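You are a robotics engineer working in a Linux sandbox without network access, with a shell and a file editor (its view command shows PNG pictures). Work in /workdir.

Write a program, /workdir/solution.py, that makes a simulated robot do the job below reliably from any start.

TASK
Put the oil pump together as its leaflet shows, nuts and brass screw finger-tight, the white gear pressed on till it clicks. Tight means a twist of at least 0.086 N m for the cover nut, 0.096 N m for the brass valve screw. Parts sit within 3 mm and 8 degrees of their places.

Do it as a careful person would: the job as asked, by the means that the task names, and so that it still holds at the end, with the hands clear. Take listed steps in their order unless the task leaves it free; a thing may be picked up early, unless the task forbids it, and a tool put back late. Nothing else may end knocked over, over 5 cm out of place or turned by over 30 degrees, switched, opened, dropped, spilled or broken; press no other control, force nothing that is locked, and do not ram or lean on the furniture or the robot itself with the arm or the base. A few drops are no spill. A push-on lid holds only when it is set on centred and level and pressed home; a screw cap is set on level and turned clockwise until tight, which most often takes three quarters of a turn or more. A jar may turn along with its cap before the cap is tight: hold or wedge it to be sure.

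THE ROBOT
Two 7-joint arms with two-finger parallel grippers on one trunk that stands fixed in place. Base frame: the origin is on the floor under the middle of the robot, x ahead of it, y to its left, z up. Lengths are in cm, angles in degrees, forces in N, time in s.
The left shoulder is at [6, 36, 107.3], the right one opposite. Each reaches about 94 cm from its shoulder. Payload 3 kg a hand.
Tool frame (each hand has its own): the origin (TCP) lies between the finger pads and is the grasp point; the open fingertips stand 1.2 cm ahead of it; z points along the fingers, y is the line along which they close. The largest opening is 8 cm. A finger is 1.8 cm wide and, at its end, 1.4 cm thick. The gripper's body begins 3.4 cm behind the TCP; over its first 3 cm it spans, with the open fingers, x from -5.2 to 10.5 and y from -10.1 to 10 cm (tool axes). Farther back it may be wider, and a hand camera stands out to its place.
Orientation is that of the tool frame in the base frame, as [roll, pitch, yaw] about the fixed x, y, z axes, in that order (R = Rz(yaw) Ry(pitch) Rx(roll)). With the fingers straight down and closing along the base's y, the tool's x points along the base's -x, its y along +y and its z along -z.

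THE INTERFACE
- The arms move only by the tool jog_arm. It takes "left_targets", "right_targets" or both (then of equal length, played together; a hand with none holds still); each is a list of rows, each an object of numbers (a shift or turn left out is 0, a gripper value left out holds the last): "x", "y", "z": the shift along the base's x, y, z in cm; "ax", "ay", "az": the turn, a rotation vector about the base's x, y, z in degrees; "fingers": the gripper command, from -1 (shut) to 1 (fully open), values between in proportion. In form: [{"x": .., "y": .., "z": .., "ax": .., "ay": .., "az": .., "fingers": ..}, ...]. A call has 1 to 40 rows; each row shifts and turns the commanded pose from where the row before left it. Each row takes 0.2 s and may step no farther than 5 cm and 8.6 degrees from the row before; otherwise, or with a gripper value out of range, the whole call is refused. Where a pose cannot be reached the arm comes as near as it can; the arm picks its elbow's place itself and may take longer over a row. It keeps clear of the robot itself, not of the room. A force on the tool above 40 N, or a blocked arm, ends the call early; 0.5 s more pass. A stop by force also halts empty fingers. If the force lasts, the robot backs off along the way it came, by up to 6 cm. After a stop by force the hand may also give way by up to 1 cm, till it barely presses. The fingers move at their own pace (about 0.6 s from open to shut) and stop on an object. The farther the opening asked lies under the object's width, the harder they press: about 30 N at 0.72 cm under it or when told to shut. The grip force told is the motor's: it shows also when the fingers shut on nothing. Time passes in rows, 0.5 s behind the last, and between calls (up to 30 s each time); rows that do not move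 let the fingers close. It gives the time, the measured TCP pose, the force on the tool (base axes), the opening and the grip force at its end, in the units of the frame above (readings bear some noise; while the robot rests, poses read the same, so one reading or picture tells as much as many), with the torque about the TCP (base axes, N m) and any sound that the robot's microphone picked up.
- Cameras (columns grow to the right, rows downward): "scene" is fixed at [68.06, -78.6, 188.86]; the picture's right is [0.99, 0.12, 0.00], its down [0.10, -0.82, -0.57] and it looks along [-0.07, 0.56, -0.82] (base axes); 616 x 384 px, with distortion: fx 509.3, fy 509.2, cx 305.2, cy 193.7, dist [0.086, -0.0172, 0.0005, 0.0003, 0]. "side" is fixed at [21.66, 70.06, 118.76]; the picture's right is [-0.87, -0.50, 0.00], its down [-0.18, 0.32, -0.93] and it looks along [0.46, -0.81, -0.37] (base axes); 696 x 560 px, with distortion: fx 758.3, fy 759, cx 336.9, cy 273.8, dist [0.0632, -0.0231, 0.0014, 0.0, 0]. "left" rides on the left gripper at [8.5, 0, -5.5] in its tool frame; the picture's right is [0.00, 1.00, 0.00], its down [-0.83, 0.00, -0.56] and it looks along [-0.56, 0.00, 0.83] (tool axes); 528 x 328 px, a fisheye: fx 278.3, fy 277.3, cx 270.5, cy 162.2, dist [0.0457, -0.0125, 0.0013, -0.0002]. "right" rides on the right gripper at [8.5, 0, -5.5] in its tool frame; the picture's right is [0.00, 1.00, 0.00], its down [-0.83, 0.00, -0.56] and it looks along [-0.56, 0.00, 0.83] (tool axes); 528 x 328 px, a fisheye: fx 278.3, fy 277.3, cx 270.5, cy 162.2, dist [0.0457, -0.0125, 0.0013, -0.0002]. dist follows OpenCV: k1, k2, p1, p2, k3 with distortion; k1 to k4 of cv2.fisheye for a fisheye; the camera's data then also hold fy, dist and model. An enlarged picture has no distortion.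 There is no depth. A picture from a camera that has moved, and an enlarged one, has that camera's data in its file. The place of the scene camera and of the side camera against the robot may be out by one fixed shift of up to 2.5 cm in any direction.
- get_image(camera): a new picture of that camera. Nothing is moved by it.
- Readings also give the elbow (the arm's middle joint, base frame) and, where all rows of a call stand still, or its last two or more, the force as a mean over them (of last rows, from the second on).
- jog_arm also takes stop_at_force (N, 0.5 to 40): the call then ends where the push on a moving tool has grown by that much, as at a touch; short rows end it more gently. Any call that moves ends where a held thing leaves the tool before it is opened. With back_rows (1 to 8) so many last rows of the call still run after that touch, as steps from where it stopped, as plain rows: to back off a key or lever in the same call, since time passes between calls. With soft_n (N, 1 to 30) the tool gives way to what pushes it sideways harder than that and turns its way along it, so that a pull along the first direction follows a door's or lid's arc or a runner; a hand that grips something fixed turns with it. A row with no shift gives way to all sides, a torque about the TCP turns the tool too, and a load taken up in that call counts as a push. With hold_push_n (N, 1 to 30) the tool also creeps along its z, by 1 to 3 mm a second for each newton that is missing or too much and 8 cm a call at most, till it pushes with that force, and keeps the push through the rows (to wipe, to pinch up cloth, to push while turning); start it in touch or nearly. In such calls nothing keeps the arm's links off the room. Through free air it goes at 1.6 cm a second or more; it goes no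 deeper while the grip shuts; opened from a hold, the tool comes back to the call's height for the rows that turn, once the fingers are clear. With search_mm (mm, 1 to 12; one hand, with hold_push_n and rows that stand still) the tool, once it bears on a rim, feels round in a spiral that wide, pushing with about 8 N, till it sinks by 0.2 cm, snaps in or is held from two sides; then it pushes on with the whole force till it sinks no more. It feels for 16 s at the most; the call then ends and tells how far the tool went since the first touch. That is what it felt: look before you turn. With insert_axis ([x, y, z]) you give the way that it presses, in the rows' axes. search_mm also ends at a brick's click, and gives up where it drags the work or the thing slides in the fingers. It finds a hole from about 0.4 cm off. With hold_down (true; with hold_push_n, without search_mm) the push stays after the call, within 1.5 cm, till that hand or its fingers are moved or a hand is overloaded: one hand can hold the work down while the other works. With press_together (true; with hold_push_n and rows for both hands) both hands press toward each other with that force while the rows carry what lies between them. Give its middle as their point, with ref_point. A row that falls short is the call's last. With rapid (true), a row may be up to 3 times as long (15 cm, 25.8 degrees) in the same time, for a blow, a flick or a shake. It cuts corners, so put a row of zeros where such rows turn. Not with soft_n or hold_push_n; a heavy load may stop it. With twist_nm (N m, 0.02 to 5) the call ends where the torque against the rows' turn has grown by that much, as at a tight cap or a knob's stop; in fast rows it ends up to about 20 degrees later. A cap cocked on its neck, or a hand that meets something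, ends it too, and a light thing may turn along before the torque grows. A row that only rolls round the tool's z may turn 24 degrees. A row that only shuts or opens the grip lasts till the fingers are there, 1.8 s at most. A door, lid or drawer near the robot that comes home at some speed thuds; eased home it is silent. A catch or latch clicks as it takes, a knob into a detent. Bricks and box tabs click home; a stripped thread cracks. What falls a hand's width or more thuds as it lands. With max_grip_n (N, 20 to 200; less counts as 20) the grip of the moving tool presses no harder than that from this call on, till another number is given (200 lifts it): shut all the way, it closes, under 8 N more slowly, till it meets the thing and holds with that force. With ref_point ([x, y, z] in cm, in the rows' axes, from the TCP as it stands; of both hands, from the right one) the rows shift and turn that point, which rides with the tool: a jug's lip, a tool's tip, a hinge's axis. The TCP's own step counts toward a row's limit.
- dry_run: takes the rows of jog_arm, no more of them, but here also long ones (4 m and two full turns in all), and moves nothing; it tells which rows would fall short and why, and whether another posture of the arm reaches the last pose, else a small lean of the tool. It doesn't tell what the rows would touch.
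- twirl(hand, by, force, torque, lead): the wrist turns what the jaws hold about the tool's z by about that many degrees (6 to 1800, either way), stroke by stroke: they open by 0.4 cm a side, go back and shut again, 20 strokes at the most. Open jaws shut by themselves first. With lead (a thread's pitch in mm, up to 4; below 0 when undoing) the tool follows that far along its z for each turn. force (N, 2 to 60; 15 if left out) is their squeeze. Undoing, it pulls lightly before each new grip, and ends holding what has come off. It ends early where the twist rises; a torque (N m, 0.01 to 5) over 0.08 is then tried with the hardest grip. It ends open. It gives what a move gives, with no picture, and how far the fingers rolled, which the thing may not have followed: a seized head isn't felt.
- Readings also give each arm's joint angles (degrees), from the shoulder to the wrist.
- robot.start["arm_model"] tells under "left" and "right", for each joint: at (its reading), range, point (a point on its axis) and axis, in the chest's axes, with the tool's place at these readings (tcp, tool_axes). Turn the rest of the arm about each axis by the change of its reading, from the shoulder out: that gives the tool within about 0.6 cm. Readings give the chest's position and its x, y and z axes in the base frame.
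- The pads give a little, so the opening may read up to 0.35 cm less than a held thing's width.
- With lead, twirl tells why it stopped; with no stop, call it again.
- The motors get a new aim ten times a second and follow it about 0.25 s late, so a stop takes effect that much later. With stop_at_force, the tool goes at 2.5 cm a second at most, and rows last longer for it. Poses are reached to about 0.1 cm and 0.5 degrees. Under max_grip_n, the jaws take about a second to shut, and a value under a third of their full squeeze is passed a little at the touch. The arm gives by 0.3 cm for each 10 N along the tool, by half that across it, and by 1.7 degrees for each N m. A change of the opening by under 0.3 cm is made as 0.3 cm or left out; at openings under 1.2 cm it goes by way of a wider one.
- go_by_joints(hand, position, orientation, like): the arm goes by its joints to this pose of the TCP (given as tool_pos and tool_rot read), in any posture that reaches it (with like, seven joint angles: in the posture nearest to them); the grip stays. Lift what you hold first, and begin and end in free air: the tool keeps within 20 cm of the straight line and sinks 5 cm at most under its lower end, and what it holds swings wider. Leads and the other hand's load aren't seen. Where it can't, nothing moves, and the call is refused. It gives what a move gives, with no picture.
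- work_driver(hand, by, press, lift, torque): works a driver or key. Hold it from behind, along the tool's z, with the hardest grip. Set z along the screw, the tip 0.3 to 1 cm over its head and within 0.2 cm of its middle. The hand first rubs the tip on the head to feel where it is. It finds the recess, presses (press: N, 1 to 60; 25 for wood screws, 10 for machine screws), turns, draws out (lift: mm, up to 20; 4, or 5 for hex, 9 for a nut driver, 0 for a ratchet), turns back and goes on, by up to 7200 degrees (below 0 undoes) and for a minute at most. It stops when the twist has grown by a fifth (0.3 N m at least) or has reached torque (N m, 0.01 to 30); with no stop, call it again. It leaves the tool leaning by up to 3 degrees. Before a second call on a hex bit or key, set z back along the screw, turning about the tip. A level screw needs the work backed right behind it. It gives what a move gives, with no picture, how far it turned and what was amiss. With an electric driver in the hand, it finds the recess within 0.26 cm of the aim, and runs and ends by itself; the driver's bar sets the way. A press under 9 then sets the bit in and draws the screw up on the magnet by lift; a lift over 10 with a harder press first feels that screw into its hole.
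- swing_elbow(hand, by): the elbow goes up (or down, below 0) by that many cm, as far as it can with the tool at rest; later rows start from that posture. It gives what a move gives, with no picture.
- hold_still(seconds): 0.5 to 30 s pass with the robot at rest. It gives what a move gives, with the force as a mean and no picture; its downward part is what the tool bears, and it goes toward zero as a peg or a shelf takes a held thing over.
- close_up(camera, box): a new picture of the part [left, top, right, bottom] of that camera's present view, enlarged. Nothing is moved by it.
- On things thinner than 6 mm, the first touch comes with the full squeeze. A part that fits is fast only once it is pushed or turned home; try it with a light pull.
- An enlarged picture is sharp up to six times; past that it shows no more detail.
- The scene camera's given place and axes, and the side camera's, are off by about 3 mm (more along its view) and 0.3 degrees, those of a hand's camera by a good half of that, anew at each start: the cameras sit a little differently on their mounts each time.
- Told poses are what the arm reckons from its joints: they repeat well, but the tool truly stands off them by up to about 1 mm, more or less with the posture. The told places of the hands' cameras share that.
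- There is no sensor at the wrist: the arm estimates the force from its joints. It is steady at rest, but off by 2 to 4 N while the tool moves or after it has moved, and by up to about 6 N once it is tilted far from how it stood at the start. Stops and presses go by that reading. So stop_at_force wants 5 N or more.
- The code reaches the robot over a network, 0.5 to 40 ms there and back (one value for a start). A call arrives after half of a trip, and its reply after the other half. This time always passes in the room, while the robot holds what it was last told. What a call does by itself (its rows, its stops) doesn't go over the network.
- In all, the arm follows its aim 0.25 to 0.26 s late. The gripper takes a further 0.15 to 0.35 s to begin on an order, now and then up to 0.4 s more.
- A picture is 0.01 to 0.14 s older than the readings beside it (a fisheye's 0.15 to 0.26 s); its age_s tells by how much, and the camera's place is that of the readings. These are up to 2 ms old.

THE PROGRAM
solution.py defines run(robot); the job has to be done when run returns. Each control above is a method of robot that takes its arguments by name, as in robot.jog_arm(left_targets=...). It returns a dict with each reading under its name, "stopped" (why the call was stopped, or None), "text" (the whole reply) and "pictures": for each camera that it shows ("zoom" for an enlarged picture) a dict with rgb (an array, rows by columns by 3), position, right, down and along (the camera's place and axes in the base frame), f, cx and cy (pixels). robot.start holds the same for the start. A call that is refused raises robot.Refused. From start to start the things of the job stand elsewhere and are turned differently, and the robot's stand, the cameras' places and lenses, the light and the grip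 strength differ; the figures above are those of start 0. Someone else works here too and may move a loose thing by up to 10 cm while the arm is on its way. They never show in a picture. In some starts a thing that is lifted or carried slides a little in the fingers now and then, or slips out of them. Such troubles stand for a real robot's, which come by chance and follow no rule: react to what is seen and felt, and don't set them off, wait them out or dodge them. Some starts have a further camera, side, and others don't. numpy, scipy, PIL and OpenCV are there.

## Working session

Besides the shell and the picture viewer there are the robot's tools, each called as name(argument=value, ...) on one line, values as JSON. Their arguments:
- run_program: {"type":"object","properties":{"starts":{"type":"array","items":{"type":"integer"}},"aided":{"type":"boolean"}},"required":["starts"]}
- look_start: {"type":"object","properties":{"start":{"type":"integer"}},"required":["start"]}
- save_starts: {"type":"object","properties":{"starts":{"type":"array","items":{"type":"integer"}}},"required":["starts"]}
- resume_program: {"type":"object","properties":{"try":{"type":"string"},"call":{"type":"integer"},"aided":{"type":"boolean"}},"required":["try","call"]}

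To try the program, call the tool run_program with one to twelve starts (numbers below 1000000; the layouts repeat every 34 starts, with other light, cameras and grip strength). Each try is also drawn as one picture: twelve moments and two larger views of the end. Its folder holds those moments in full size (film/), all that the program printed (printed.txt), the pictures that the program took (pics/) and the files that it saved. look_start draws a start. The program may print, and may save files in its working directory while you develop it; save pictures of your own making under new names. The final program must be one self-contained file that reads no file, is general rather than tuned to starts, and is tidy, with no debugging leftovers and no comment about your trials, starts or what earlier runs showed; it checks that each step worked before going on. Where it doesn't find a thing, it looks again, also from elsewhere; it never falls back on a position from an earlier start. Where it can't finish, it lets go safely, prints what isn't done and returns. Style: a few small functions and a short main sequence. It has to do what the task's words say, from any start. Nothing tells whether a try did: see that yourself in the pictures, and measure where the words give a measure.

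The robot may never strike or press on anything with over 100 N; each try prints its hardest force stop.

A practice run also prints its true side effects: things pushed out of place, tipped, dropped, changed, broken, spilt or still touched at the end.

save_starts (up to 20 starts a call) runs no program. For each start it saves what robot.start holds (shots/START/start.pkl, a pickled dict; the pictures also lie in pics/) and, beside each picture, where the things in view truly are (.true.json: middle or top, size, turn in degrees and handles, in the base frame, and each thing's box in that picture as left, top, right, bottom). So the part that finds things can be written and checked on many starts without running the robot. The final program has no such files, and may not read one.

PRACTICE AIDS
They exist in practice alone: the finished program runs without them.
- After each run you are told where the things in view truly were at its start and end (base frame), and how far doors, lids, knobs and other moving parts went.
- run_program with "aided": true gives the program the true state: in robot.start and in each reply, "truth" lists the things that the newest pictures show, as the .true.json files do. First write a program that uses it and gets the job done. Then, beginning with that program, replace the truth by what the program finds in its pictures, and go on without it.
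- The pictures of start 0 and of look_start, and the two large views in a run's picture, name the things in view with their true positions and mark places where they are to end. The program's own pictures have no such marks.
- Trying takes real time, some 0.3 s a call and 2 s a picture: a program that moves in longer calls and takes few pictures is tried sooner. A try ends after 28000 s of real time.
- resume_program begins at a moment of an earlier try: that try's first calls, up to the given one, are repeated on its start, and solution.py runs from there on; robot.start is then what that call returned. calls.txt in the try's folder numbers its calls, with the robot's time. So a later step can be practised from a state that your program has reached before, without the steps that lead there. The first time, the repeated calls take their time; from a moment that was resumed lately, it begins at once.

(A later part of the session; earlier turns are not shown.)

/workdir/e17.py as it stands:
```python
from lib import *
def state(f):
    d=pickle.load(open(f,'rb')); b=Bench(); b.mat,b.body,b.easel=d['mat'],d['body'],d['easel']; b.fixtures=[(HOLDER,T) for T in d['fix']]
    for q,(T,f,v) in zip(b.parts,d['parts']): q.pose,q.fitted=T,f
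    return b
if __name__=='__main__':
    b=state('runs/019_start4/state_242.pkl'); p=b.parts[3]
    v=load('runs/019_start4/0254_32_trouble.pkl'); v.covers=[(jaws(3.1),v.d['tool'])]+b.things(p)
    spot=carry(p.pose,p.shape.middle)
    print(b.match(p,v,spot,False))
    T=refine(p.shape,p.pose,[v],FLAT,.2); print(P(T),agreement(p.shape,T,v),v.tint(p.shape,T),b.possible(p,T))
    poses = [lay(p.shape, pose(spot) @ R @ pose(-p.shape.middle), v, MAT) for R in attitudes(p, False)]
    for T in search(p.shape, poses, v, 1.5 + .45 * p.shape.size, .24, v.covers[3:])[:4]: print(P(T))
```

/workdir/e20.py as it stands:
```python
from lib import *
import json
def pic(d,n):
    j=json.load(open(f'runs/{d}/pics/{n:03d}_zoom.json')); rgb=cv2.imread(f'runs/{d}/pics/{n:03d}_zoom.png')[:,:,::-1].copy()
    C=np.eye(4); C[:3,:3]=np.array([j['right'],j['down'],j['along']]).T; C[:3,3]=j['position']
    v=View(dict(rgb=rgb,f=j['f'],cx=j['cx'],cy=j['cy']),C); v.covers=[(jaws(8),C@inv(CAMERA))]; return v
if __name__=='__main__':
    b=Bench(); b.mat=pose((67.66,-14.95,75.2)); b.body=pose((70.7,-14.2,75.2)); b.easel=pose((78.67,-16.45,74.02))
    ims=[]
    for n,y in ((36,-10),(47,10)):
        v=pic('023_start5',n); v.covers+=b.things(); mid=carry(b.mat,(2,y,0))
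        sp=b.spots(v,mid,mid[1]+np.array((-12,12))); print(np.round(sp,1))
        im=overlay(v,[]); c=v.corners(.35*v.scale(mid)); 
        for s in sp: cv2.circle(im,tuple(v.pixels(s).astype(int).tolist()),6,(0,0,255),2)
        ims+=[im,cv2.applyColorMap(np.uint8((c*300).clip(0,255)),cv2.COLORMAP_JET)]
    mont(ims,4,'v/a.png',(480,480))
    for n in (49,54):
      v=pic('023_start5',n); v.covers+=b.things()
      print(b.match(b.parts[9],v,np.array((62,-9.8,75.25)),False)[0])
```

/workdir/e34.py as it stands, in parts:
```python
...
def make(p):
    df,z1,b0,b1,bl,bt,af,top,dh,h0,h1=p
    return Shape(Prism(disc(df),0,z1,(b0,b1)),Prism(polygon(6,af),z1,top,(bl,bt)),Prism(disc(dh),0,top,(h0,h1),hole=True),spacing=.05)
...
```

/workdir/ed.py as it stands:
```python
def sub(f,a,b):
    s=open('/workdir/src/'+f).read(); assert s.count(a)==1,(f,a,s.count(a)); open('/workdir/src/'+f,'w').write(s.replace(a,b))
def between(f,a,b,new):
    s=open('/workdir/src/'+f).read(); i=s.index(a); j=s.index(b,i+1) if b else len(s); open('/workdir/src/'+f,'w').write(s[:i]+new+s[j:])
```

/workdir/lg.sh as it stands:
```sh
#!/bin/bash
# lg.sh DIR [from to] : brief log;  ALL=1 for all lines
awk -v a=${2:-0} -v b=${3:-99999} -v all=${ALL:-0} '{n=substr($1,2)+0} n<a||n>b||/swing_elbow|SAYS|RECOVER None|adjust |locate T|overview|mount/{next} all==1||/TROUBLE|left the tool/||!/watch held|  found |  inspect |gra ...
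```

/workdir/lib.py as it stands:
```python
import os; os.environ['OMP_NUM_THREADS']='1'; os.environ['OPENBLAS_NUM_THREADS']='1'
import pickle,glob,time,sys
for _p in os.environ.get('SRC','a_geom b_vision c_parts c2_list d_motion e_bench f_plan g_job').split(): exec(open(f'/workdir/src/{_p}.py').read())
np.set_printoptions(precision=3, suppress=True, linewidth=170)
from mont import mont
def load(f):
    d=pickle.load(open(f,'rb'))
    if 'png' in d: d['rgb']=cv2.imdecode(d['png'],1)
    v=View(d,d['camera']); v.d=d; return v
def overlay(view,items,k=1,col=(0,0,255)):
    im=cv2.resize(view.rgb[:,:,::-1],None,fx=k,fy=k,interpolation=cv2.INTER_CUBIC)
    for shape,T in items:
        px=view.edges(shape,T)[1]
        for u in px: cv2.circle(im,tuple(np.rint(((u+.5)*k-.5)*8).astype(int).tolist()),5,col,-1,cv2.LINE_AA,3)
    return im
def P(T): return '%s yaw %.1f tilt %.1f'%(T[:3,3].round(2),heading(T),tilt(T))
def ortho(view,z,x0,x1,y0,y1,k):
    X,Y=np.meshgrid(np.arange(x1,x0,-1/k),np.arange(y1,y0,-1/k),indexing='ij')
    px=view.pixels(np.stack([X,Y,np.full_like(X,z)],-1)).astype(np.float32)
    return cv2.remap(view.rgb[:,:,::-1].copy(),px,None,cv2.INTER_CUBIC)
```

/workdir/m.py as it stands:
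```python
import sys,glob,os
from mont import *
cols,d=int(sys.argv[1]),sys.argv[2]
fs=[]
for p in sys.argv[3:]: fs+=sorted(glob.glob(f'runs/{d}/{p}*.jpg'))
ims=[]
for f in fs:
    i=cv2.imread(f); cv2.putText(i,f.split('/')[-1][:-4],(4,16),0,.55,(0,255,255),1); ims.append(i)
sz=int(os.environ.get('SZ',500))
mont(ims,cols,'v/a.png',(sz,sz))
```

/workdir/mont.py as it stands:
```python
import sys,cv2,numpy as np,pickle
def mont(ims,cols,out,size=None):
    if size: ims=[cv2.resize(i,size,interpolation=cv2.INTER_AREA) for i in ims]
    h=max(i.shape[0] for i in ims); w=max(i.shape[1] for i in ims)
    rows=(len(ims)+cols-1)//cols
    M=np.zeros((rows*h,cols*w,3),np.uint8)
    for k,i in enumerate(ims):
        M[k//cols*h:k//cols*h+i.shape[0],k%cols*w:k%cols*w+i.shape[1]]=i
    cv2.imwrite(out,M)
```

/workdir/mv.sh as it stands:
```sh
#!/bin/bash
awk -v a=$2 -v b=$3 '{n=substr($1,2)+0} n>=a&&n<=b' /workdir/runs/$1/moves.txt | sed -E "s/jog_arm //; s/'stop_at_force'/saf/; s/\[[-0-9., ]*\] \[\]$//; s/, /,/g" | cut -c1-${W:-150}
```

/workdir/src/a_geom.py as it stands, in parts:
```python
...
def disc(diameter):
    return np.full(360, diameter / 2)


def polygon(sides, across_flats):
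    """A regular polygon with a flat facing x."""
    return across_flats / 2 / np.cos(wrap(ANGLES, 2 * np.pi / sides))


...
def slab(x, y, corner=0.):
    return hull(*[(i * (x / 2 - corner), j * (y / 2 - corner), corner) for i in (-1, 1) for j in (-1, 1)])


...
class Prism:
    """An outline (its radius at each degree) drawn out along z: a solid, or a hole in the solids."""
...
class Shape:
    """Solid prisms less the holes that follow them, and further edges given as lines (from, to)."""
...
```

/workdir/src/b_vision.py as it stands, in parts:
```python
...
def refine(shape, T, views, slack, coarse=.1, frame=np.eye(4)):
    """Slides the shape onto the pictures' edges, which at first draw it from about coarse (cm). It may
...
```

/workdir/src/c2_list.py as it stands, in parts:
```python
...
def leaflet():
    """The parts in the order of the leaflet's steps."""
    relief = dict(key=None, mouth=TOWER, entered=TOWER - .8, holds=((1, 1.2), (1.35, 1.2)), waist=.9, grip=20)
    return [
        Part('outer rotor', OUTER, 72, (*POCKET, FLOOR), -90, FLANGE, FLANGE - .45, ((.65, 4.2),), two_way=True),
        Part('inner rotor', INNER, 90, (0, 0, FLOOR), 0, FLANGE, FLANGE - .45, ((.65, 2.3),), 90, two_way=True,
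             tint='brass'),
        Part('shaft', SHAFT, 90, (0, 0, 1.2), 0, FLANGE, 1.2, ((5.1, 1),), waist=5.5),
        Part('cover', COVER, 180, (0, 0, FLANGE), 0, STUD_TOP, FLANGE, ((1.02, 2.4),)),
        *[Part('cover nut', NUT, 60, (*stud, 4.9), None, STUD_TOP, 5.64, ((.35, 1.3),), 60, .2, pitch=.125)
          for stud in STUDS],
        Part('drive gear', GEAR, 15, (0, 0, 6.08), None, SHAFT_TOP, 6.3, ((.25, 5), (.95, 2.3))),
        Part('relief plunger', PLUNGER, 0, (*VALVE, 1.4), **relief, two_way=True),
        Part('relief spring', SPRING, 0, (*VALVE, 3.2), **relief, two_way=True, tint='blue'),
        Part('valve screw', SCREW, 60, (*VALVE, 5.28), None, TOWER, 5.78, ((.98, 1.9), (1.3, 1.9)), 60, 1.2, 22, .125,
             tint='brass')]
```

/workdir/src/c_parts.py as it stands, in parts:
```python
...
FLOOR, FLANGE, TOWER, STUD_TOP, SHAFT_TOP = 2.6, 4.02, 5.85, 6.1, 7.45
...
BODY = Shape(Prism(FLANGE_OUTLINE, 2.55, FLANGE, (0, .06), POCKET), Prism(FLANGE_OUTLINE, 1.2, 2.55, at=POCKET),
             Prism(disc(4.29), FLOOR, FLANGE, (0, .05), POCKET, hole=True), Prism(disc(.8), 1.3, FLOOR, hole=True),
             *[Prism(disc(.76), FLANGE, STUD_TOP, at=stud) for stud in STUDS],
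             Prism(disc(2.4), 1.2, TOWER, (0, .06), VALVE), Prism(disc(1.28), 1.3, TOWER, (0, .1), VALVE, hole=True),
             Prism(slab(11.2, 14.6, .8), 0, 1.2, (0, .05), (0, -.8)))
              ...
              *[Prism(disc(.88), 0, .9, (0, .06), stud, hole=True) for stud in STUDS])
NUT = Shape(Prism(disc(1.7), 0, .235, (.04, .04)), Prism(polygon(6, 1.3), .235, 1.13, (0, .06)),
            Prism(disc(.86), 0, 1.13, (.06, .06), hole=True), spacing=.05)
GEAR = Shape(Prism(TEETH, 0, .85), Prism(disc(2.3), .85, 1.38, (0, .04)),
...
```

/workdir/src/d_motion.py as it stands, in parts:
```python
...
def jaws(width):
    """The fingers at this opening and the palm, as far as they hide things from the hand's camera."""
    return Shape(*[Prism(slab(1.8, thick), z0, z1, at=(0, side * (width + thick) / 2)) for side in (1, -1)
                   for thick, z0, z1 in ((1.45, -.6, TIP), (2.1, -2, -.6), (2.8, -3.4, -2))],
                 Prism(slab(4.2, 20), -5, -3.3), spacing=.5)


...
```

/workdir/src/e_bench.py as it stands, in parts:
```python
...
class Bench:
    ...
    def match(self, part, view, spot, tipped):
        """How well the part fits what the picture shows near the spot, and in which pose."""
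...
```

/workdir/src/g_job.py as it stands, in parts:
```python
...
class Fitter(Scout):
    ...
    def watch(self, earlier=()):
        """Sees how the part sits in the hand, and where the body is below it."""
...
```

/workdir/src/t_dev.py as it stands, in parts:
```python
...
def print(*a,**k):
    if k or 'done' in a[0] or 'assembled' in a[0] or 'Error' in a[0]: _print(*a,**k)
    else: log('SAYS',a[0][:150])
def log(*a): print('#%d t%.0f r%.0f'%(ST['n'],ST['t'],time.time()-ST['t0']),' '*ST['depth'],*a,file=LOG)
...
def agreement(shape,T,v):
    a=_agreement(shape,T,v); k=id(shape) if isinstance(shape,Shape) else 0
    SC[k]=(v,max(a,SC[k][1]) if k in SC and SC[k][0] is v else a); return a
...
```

View /workdir/v/a.png

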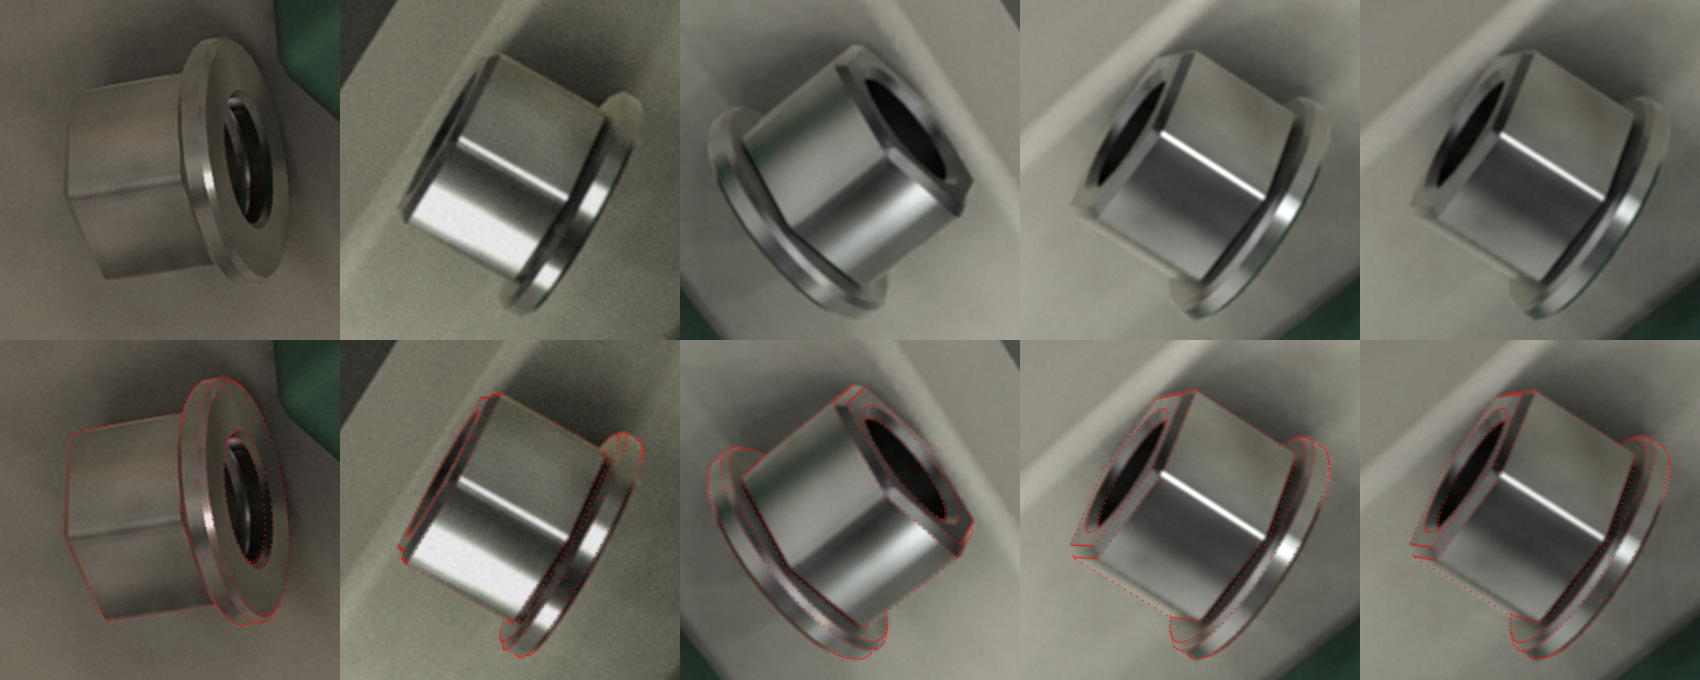

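```bash
cd /workdir && python3 - <<'E'
from ed import *
sub('c_parts.py','''Prism(disc(1.7), 0, .235, (.04, .04)), Prism(polygon(6, 1.3), .235, 1.13, (0, .06)),
            Prism(disc(.86), 0, 1.13, (.06, .06), hole=True)''','''Prism(disc(1.7), 0, .2, (.04, .04)), Prism(polygon(6, 1.3), .2, 1.11, (.05, .06)),
            Prism(disc(.86), 0, 1.11, (.04, .06), hole=True)''')
sub('c2_list.py',"(*stud, 4.9), None, STUD_TOP, 5.64","(*stud, 4.91), None, STUD_TOP, 5.65")
E
ALL=1 W=170 ./lg.sh 028_start65 185 204 | grep -v found; W=170 ./mv.sh 028_start65 196 204; for d in runs/0*; do [ -f $d/log.txt ] && grep -H "! .*left the tool" $d/log.txt | head -1 | cut -c1-150; done
```

```text
#186 t281 watch held [-0.04 -0.015 -0.022] [ 0.1 -3.3 -0. ] 0.48 body [70.68 -4.16 75.24] h0.1 t0.1 [-0.008 0.081 -0.021] 0.68
#188 t283 watch held [-0.004 0.004 0.005] [ 0. 0.1 -0.1] 0.48 body [70.71 -4.18 75.24] h0.0 t0.2 [ 0.028 -0.02 0.003] 0.71
#190 t285 watch held [0.001 0.004 0.008] [-0.3 0.3 -0.1] 0.50 body [70.7 -4.2 75.24] h0.1 t0.0 [-0.013 -0.018 -0. ] 0.70
#194 t291 ! jog_arm [71.0, -4.25, 81.18] [0.5, 1.3, -0.3] ['stopped in row 6 (left hand): ']
#195 t293 ! jog_arm [71.0, -4.25, 81.18] [0.6, 1.3, 0.2] ['stopped in row 5 (left hand): ']
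#195 t293 lower 0.70 short 0.48 foot [0.11 0.16 4.05] h-90.1 t0.2 [0.6, 1.3, 0.2]
#199 t297 watch held [-0.026 0.016 -0.01 ] [-0.2 -1.8 -0. ] 0.48 body [70.69 -4.18 75.24] h-0.0 t0.1 [-0.01 0.013 0.003] 0.69
#201 t299 watch held [-0.01 -0.005 0.002] [ 0.4 -0.1 -0.2] 0.47 body [70.72 -4.2 75.29] h-0.1 t0.3 [ 0.035 -0.014 0.046] 0.70
#202 t301 ! jog_arm [70.87, -4.17, 81.8] [0.6, 1.4, 0.0] ['stopped in row 5 (left hand): the held thing left the tool']
#202 t301 TROUBLE in put_in the left hand was stopped: stopped in row 5 (left hand): the held thing left the tool
#202 t301 RECOVER outer rotor 0.0
#204 t305 ==== step 0 outer rotor tries 1
#196 t294.7 l 7 {} [70.94,-4.25,83.16] [179.9,-1.2,129.5] F [-0.8,1.3,-0.2] T [-0.13,-0.15,-0.14] w 4.13 
#197 t295.9 l 3 {} [70.96,-4.24,84.38] [179.9,-1.2,129.5] F [0.0,0.4,-1.1] T [-0.11,-0.02,-0.16] w 4.13 
#198 t297.0 l 3 {} [70.89,-4.19,84.69] [179.9,-1.2,129.4] F [0.6,0.5,-2.3] T [-0.16,0.11,-0.1] w 4.13 
#200 t299.4 l 7 {saf: 8} [70.9,-4.2,82.86] [-179.7,-2.8,129.4] F [0.8,1.0,0.7] T [-0.15,0.09,-0.03] w 4.13 
#202 t301.4 l 5 {saf: 8} [70.87,-4.17,81.8] [-179.9,-3.2,129.4] F [0.6,1.4,0.0] T [-0.18,0.1,-0.05] w 0.0 [30.9,60.3,1.7,61.0,-2.7,61.9,-17.4] ['stopped in row 5 (left ha
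#203 t302.5 hold_still r 0 {'seconds': 0.5} [42.01,-44.91,104.97] [-179.8,0.1,-179.9] F [0.2,1.5,0.7] T [-0.15,0.12,0.01] w 8.01 
#204 t304.8 l 7 {} [70.89,-4.18,84.79] [-179.9,-3.2,129.5] F [0.0,1.5,0.0] T [-0.12,0.12,-0.07] w 0.8 
runs/025_start0/log.txt:#292 t461 r560        ! jog_arm [63.29, -32.16, 79.27] [-1.2, 1.0, -1.7] ['stopped in row 5 (right hand): the held thing left 
runs/025_start7/log.txt:#278 t477 r528        ! jog_arm [78.95, -40.67, 79.15] [-0.6, -0.5, -0.1] ['stopped in row 5 (right hand): the held thing left
runs/028_start36/log.txt:#500 t938 r1005        ! jog_arm [68.71, -3.86, 79.19] [0.4, -1.2, -3.0] ['stopped in row 5 (left hand): the held thing left 
runs/028_start49/log.txt:#726 t1350 r1445        ! jog_arm [80.55, 1.22, 83.9] [0.0, 2.0, 0.7] ['stopped in row 4 (left hand): the held thing left the
runs/028_start58/log.txt:#584 t1068 r1278       ! jog_arm [68.46, 3.02, 84.48] [0.4, -0.4, 0.6] ['stopped in row 5 (left hand): the held thing left th
runs/028_start64/log.txt:#827 t1652 r1926        ! jog_arm [80.07, -5.06, 83.83] [-0.1, 1.8, -1.7] ['stops so far: 1, the hardest at 40 N', 'stopped i
runs/028_start65/log.txt:#202 t301 r716       ! jog_arm [70.87, -4.17, 81.8] [0.6, 1.4, 0.0] ['stopped in row 5 (left hand): the held thing left the t
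```

```bash
cd /workdir && ALL=1 W=190 ./lg.sh 028_start65 170 185 | grep -v "found\|second"; SZ=400 python3 m.py 4 028_start65 017[5-9]*inspect 018*grasp 018*watch 019*watch 020[0-2]*
```

```text
#172 t264 watch held [ 0.175 -0.055 0.13 ] [ 0.4 0.6 -0.4] 0.46 body [70.73 -4.18 75.26] h-0.0 t0.7 [ 0.048 -0.055 0.062] 0.66
#174 t266 watch held [0.01 0.015 0.015] [-0.3 0.3 0.4] 0.46 body [70.7 -4.22 75.22] h0.2 t0.1 [-0.029 -0.038 -0.039] 0.71
#176 t268 watch held [0.006 0.014 0.012] [-0.1 0.4 -0.1] 0.48 body [70.69 -4.24 75.26] h0.7 t0.4 [-0.01 -0.024 0.034] 0.69
#180 t274 ! jog_arm [70.86, -4.1, 81.14] [-0.7, 1.6, 0.7] ['stopped in row 4 (left hand): ']
#181 t275 ! jog_arm [70.83, -4.09, 81.08] [0.7, 0.8, 0.4] ['stopped in row 5 (left hand): ']
#182 t277 ! jog_arm [70.82, -4.09, 81.05] [0.3, 0.2, 0.4] ['stopped in row 4 (left hand): ']
#182 t277 lower 0.70 short 0.31 foot [-0.06 0.31 3.88] h-89.9 t0.1 [0.3, 0.2, 0.4]
```

View /workdir/v/a.png

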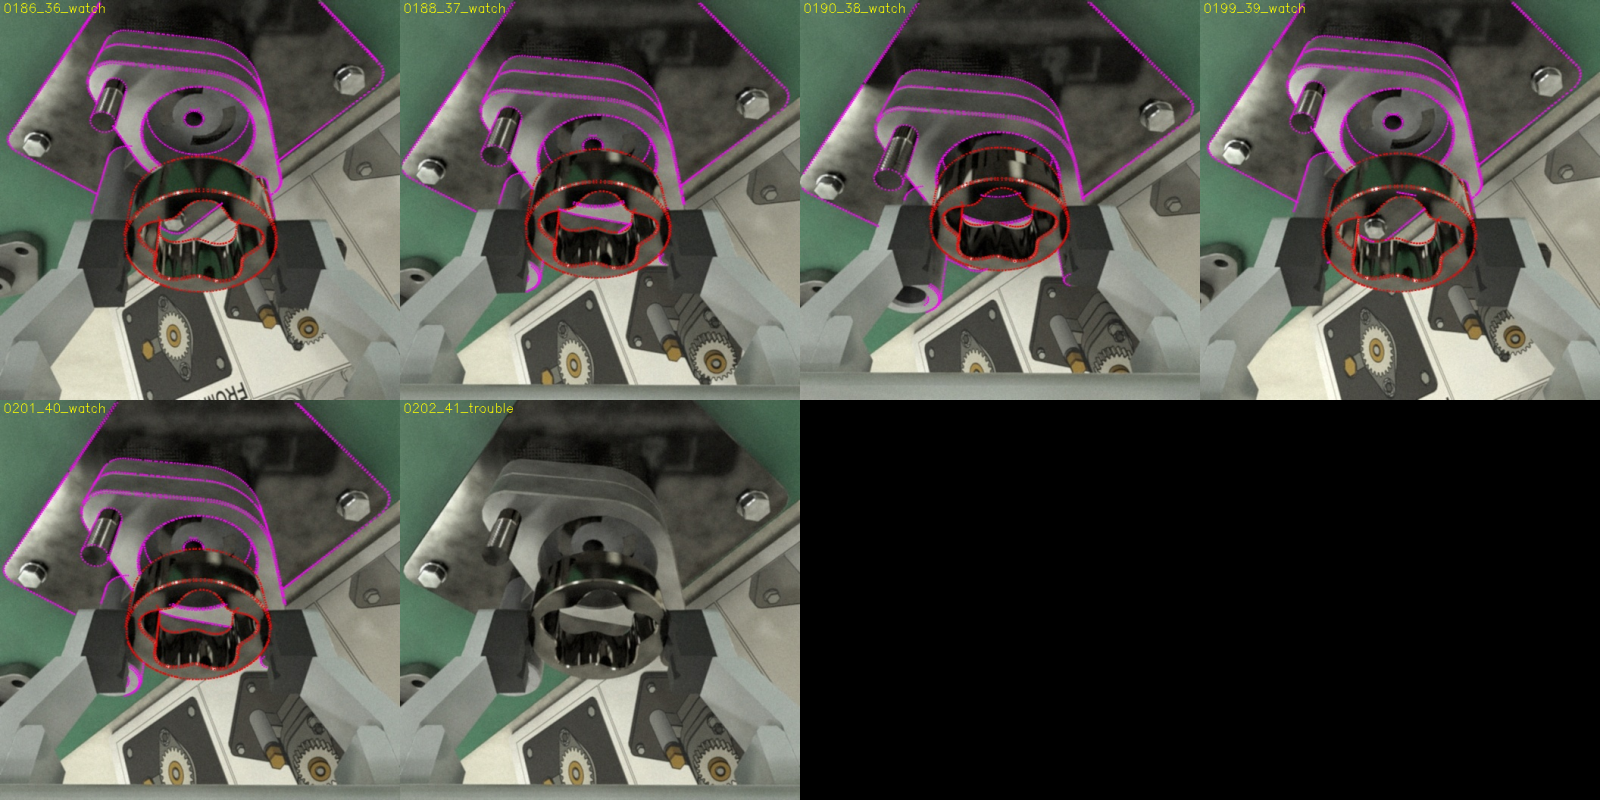

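```bash
cd /workdir && ALL=1 W=190 ./lg.sh 028_start65 155 172 | grep -v "found\|second"; for d in runs/02[78]*; do echo -n "$(basename $d): "; grep "watch held\|step" $d/log.txt | awk '/step/{f=1;next} f{print;f=0}' | sed -E 's/.*held \[ *([^]]*)\] *\[ *([^]]*)\] ([0-9.]+) body.*/\1 \3/' | awk '{printf "(%.2f %.2f %.2f s%s) ",$1,$2,$3,$4}'; echo; done; SZ=600 python3 m.py 3 028_start65 01[67]*grasp 0172*watch 0176*watch
```

```text
#159 t236 plan 4.2 left direct w4.2 [64.1 28.36 75.8 ] y91 l0 > [70.64 -3.87 79.6 ] y-50 l1 margin 7
#164 t250 inspect outer rotor [64.15 28.36 73.97] h51.0 t0.1 [ 0.043 0.01 -0.033] True 0.70
#169 t258 grasped w 4.13 two-view [-0.02 -0.034 0.05 ] 0.62
#172 t264 watch held [ 0.175 -0.055 0.13 ] [ 0.4 0.6 -0.4] 0.46 body [70.73 -4.18 75.26] h-0.0 t0.7 [ 0.048 -0.055 0.062] 0.66
027_start18: (-0.01 -0.04 0.01 s0.54) (-0.01 0.01 0.00 s0.65) (0.01 0.04 0.01 s0.41) 
027_start23: (-0.04 0.01 -0.01 s0.53) (-0.01 0.04 0.00 s0.73) (0.03 -0.00 0.02 s0.60) (0.00 0.02 0.01 s0.68) (-0.01 -0.00 -0.01 s0.67) (-0.01 -0.02 0.00 s0.62) (0.01 -0.07 0.01 s0.71) (0.01 0.08 0.01 s0.69) (0.01 -0.02 0.01 s0.70) (-0.01 -0.05 -0.00 s0.73) 
027_start24: 
027_start29: (-0.02 -0.04 0.00 s0.60) (0.02 0.01 0.02 s0.69) (0.01 -0.02 0.00 s0.53) (-0.00 0.03 0.00 s0.65) (-0.01 0.00 -0.01 s0.59) (-0.01 0.02 -0.01 s0.48) (0.00 0.03 0.01 s0.63) (-0.02 -0.10 -0.02 s0.54) (-0.02 0.01 -0.01 s0.54) (0.01 0.08 0.00 s0.65) 
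027_start30: 
027_start31: 
028_start35: (-0.03 0.01 -0.01 s0.58) (0.01 0.01 0.01 s0.73) (0.01 -0.00 0.00 s0.60) (-0.02 0.07 -0.01 s0.64) (-0.01 0.00 -0.01 s0.58) (0.02 -0.01 0.01 s0.59) (-0.02 -0.04 -0.00 s0.59) (0.01 0.02 0.00 s0.63) (-0.01 -0.03 -0.00 s0.51) (0.00 -0.04 0.00 s0.65) 
028_start36: (-0.01 0.02 0.00 s0.59) (0.00 0.05 0.01 s0.68) (0.02 -0.01 0.01 s0.60) (-0.01 -0.01 -0.01 s0.66) (-0.00 0.01 0.00 s0.50) (-0.01 -0.03 -0.00 s0.50) (-0.01 0.06 0.00 s0.60) (-0.00 -0.01 -0.00 s0.64) (-0.02 -0.01 -0.01 s0.65) (0.02 0.02 0.02 s0.46) 
028_start49: (-0.01 0.01 0.00 s0.59) (0.02 0.08 0.02 s0.66) (-0.01 0.01 -0.01 s0.61) (-0.01 -0.00 -0.01 s0.66) (0.01 0.02 0.00 s0.61) (0.01 -0.00 0.01 s0.51) (0.01 -0.06 0.00 s0.51) (-0.00 0.10 -0.00 s0.65) (-0.01 0.00 0.00 s0.59) (-0.01 0.05 0.00 s0.57) 
028_start52: (-0.02 -0.04 -0.00 s0.59) 
028_start53: (-0.03 0.04 -0.01 s0.46) (-0.01 0.04 -0.00 s0.70) (0.03 0.06 0.02 s0.55) (-0.01 -0.00 -0.00 s0.72) (-0.02 -0.01 -0.01 s0.60) (-0.07 0.01 -0.04 s0.71) (0.01 0.03 0.01 s0.71) (-0.03 -0.05 -0.03 s0.55) (-0.01 0.09 -0.00 s0.65) (-0.04 -0.01 -0.03 s0.68) 
028_start58: (-0.02 -0.01 -0.00 s0.58) (-0.00 -0.00 0.00 s0.74) (0.04 -0.00 0.02 s0.59) (-0.05 0.06 -0.03 s0.65) (-0.02 0.03 -0.01 s0.56) (-0.02 0.04 -0.01 s0.63) (0.00 -0.02 0.01 s0.66) (-0.01 -0.00 -0.01 s0.47) (0.06 -0.01 0.04 s0.54) 
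028_start64: (-0.01 -0.03 0.00 s0.59) (-0.01 -0.05 -0.01 s0.72) (0.03 -0.01 0.02 s0.54) (-0.01 -0.04 -0.01 s0.67) (-0.01 0.09 -0.01 s0.60) (-0.02 0.00 -0.01 s0.66) (-0.00 0.03 0.01 s0.54) (-0.00 -0.05 -0.00 s0.71) (0.02 0.03 0.02 s0.57) (0.00 -0.02 0.01 s0.50) 
028_start65: (0.17 -0.06 0.13 s0.46) 
```

View /workdir/v/a.png

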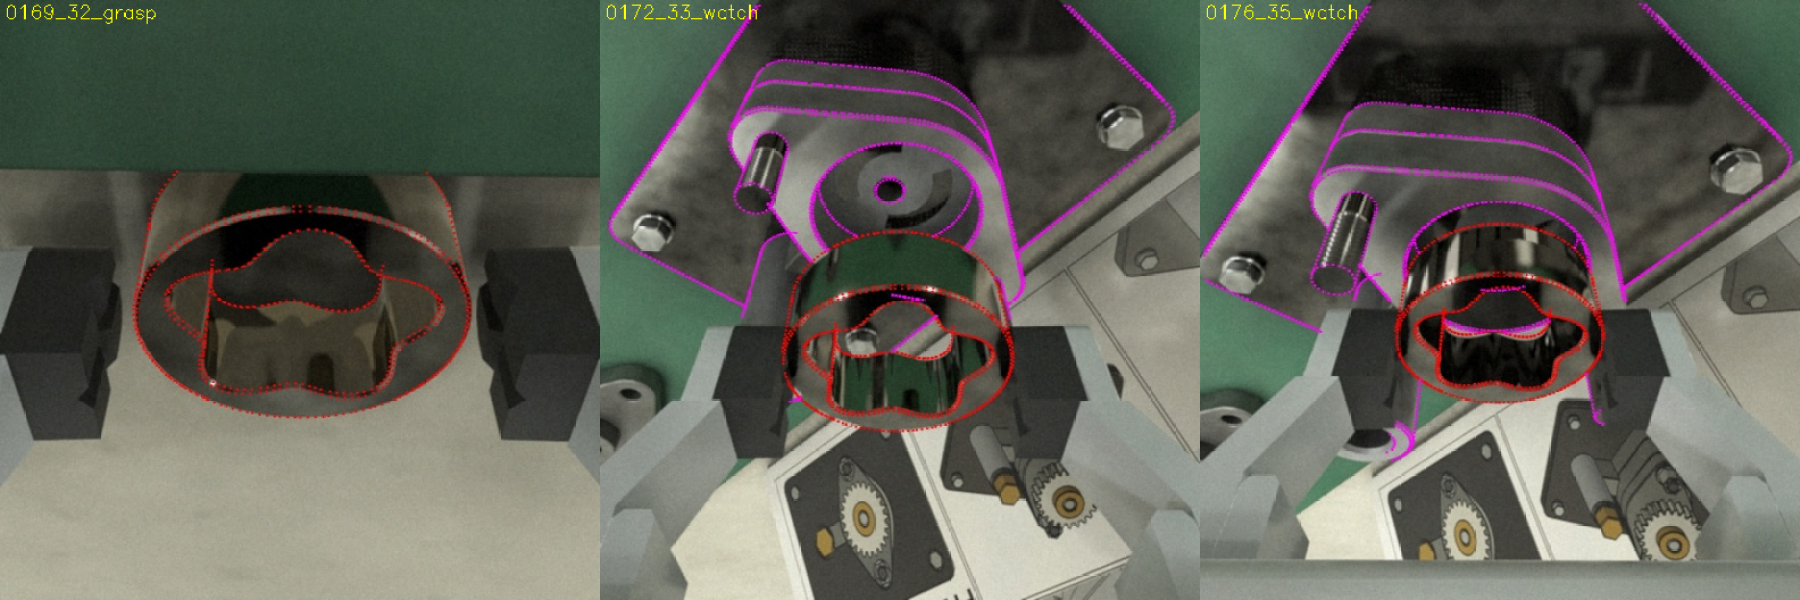

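```bash
cd /workdir && cat > e35.py <<'E'
from lib import *
import re
shapes={p.name:p.shape for p in leaflet()}
for d in sys.argv[1:]:
    d='runs/'+d; out=''
    for line in open(d+'/log.txt'):
        m=re.match(r'#(\d+) .*?(step \d+ (.*) tries|grasped w ([0-9.]+)|watch held)',line)
        if not m: continue
        if m[3]: name=m[3]; S=shapes[name]; print(out); out=name[-7:]+': '; continue
        f=glob.glob('%s/%04d_*_%s.pkl'%(d,int(m[1]),'grasp' if m[4] else 'watch'))[0]
        v=load(f); T=v.d['poses'][0]; tool=v.d['tool']
        if m[4]: w=float(m[4]); H0=None
        v.covers=[(jaws(w+.7*bool(m[4])),tool)]
        G=refine(S,T,[v],(.15,.15,.6,3,1,1),.05,v.camera); G=refine(S,G,[v],(.15,.15,.6,3,1,1),.05,v.camera)
        out+='%s %.2f(%.2f>%.2f) '%('G' if m[4] else 'w',(G[:3,3]-T[:3,3])@v.camera[:3,2],agreement(S,T,v),agreement(S,G,v))
    print(out)
E
python3 e35.py 028_start65 028_start35 028_start58 | cut -c1-230
```

```text
r rotor: G 0.01(0.58>0.70) w 0.27(0.46>0.61) w 0.31(0.46>0.61) w 0.27(0.48>0.63) w 0.30(0.48>0.65) w 0.30(0.48>0.61) w 0.28(0.50>0.65) w 0.27(0.48>0.64) w 0.30(0.47>0.63) 
r rotor: 
r rotor: 
r rotor: 
r rotor: 
r rotor: 

r rotor: G 0.01(0.71>0.72) w 0.09(0.58>0.60) w 0.07(0.59>0.59) w 0.08(0.58>0.58) 
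r rotor: G -0.03(0.75>0.79) w 0.06(0.73>0.73) w 0.05(0.76>0.77) w 0.03(0.71>0.71) 
shaft: G 0.02(0.58>0.59) w -0.08(0.60>0.61) w -0.07(0.59>0.60) w -0.05(0.52>0.52) 
cover: G 0.02(0.71>0.72) w 0.02(0.64>0.64) w 0.01(0.65>0.64) w 0.01(0.64>0.64) 
ver nut: G 0.07(0.49>0.76) w 0.06(0.59>0.61) w 0.05(0.60>0.63) w 0.03(0.62>0.63) 
ver nut: G 0.00(0.49>0.75) w -0.13(0.62>0.59) w -0.10(0.61>0.58) w -0.11(0.58>0.56) 
ve gear: G 0.04(0.61>0.66) w 0.06(0.59>0.61) w 0.06(0.58>0.60) w 0.06(0.58>0.60) 
plunger: G -0.16(0.50>0.79) w -0.12(0.63>0.68) w -0.22(0.57>0.62) w -0.15(0.56>0.60) 
 spring: G 0.02(0.67>0.69) w 0.08(0.51>0.53) w 0.11(0.54>0.56) w 0.07(0.61>0.61) 
e screw: G 0.07(0.56>0.67) w 0.07(0.69>0.69) w 0.08(0.72>0.73) w 0.07(0.72>0.74) 

r rotor: G -0.00(0.76>0.77) w 0.08(0.58>0.62) w 0.07(0.61>0.63) w 0.06(0.60>0.61) 
r rotor: G 0.03(0.76>0.78) w 0.06(0.74>0.76) w 0.08(0.70>0.72) w 0.06(0.73>0.73) 
shaft: G -0.01(0.59>0.59) w -0.04(0.59>0.60) w -0.03(0.55>0.56) w 0.00(0.54>0.54) 
cover: G 0.05(0.66>0.73) w 0.02(0.65>0.65) w 0.02(0.65>0.65) w 0.07(0.63>0.67) 
ver nut: G 0.04(0.47>0.79) w 0.06(0.57>0.59) w 0.04(0.59>0.63) w 0.04(0.64>0.66) 
ver nut: G 0.07(0.49>0.77) w 0.11(0.66>0.70) w 0.10(0.65>0.69) w 0.12(0.65>0.64) 
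ve gear: G 0.04(0.72>0.76) w 0.07(0.66>0.68) w 0.07(0.68>0.70) w 0.05(0.68>0.71) 
plunger: G -0.04(0.59>0.65) G -0.19(0.42>0.78) w -0.15(0.47>0.52) w -0.21(0.50>0.56) w -0.25(0.52>0.61) 
 spring: G 0.19(0.62>0.71) w 0.21(0.53>0.58) w 0.43(0.53>0.57) w 0.22(0.58>0.64) 
e screw: G 0.09(0.56>0.74) 
e screw: 
e screw: 
e screw: 
e screw: 
e screw: 
```

```bash
cd /workdir && cat > e36.py <<'E'
from e20 import *
from e17 import state
b=state('runs/028_start35/'+sorted((os.path.basename(f) for f in glob.glob('runs/028_start35/state_*')),key=lambda s:int(s[6:-4]))[1])
fs=sorted(glob.glob('runs/028_start35/*watch.pkl')+glob.glob('runs/028_start65/*watch.pkl')[:1]+glob.glob('runs/028_start53/*watch.pkl'))
vs=[load(f) for f in fs]
pick=[0,3,9,27,30,31,34,52]
ims=[]
for k in pick:
    v=vs[k]; v.covers=[]; ims.append(overlay(v,[(BODY,v.d['poses'][1])]))
mont(ims,4,'v/a.png',(480,480))
E
python3 e36.py
```

```text
(no output)
```

View /workdir/v/a.png

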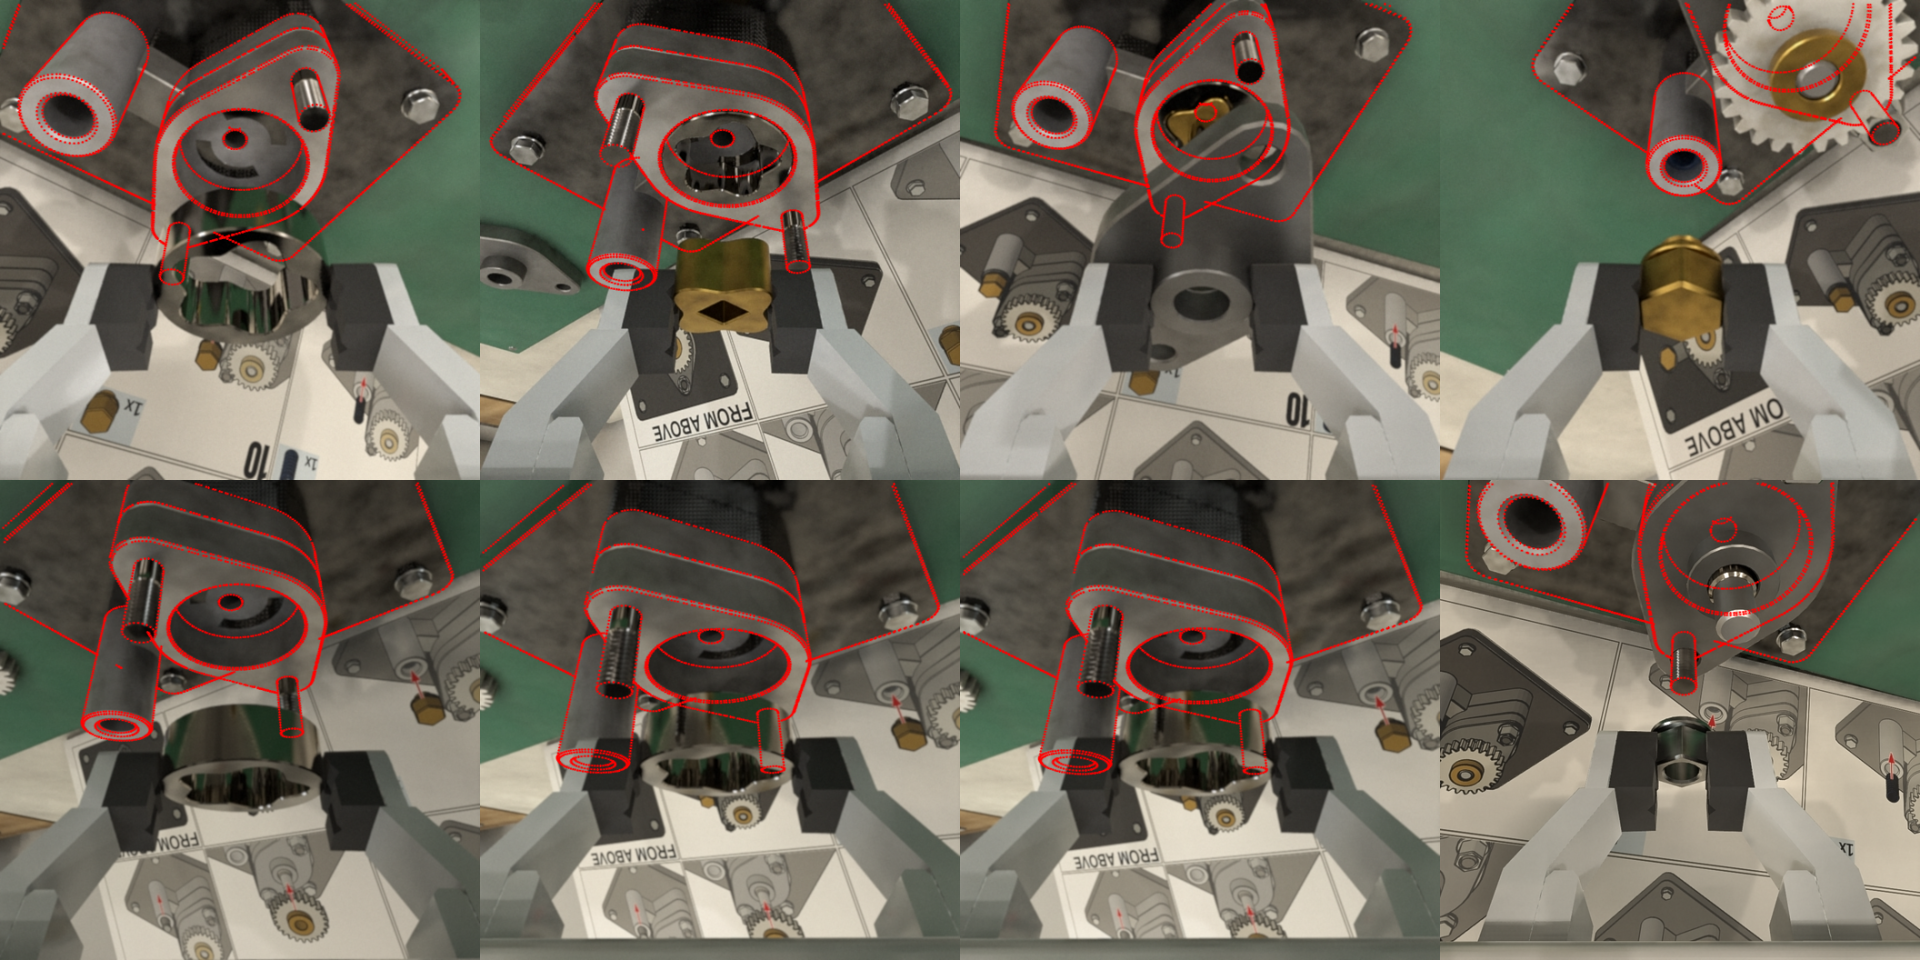

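```bash
cd /workdir && cat > e37.py <<'E'
from e20 import *
fs=sorted(glob.glob('runs/028_start35/*watch.pkl')+glob.glob('runs/028_start65/*watch.pkl')[:1]+glob.glob('runs/028_start58/*watch.pkl'))
vs=[load(f) for f in fs[:9]+fs[18:30:3]+fs[30:40]]
for v in vs: v.B=v.d['poses'][1]; v.covers=[(jaws(3),v.d['tool']),(BODY,v.B)]
def bolts(p):
    bx,by,d,h0,af,h1,a=p
    return [q for i in (-1,1) for j in (-1,1) for at in [(i*bx,-.8+j*by)] for q in (Prism(disc(d),1.2,h0,at=at),Prism(np.roll(polygon(6,af),int(a*100)),h0,h1,(0,.05),at=at))]
def rib(p): return [Prism(slab(p[0],1.7),1.2,p[1],(0,.05),at=(0,-3.2))]
def opt(make,p,steps):
    sc=lambda p:(lambda S:np.mean([agreement(S,v.B,v) for v in vs]))(Shape(*make(p),spacing=.06))
    best=sc(p)
    for step in steps:
        for k in range(len(p)):
            for m in (1,-1,2,-2):
                q=p.copy(); q[k]+=m*step; s=sc(q)
                if s>best: best,p=s,q
        print(p,best)
    return p
pb=opt(bolts,np.array([4.4,6.1,1.4,1.35,1.,1.85,0]),(.08,.05,.05,.02))
pr=max((np.array([w,z]) for w in np.arange(1,2.2,.1) for z in np.arange(2.4,4,.1)),key=lambda p:(lambda S:np.mean([agreement(S,v.B,v) for v in vs[::2]]))(Shape(*rib(p),spacing=.06))); print(pr)
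S=Shape(*bolts(pb),*rib(pr))
mont([overlay(v,[(S,v.B)]) for v in vs[:24:6]],4,'v/a.png',(480,480))
E
python3 e37.py
```

```text
[4.32 6.02 1.32 1.27 0.92 1.77 0.  ] 0.48358560359492464
[4.32 6.02 1.32 1.22 0.97 1.72 0.  ] 0.533074271166047
[4.32 6.02 1.27 1.22 1.02 1.72 0.  ] 0.5482727453318912
[4.32 6.02 1.29 1.22 1.   1.72 0.02] 0.5522228125398503
[1.6 3. ]
```

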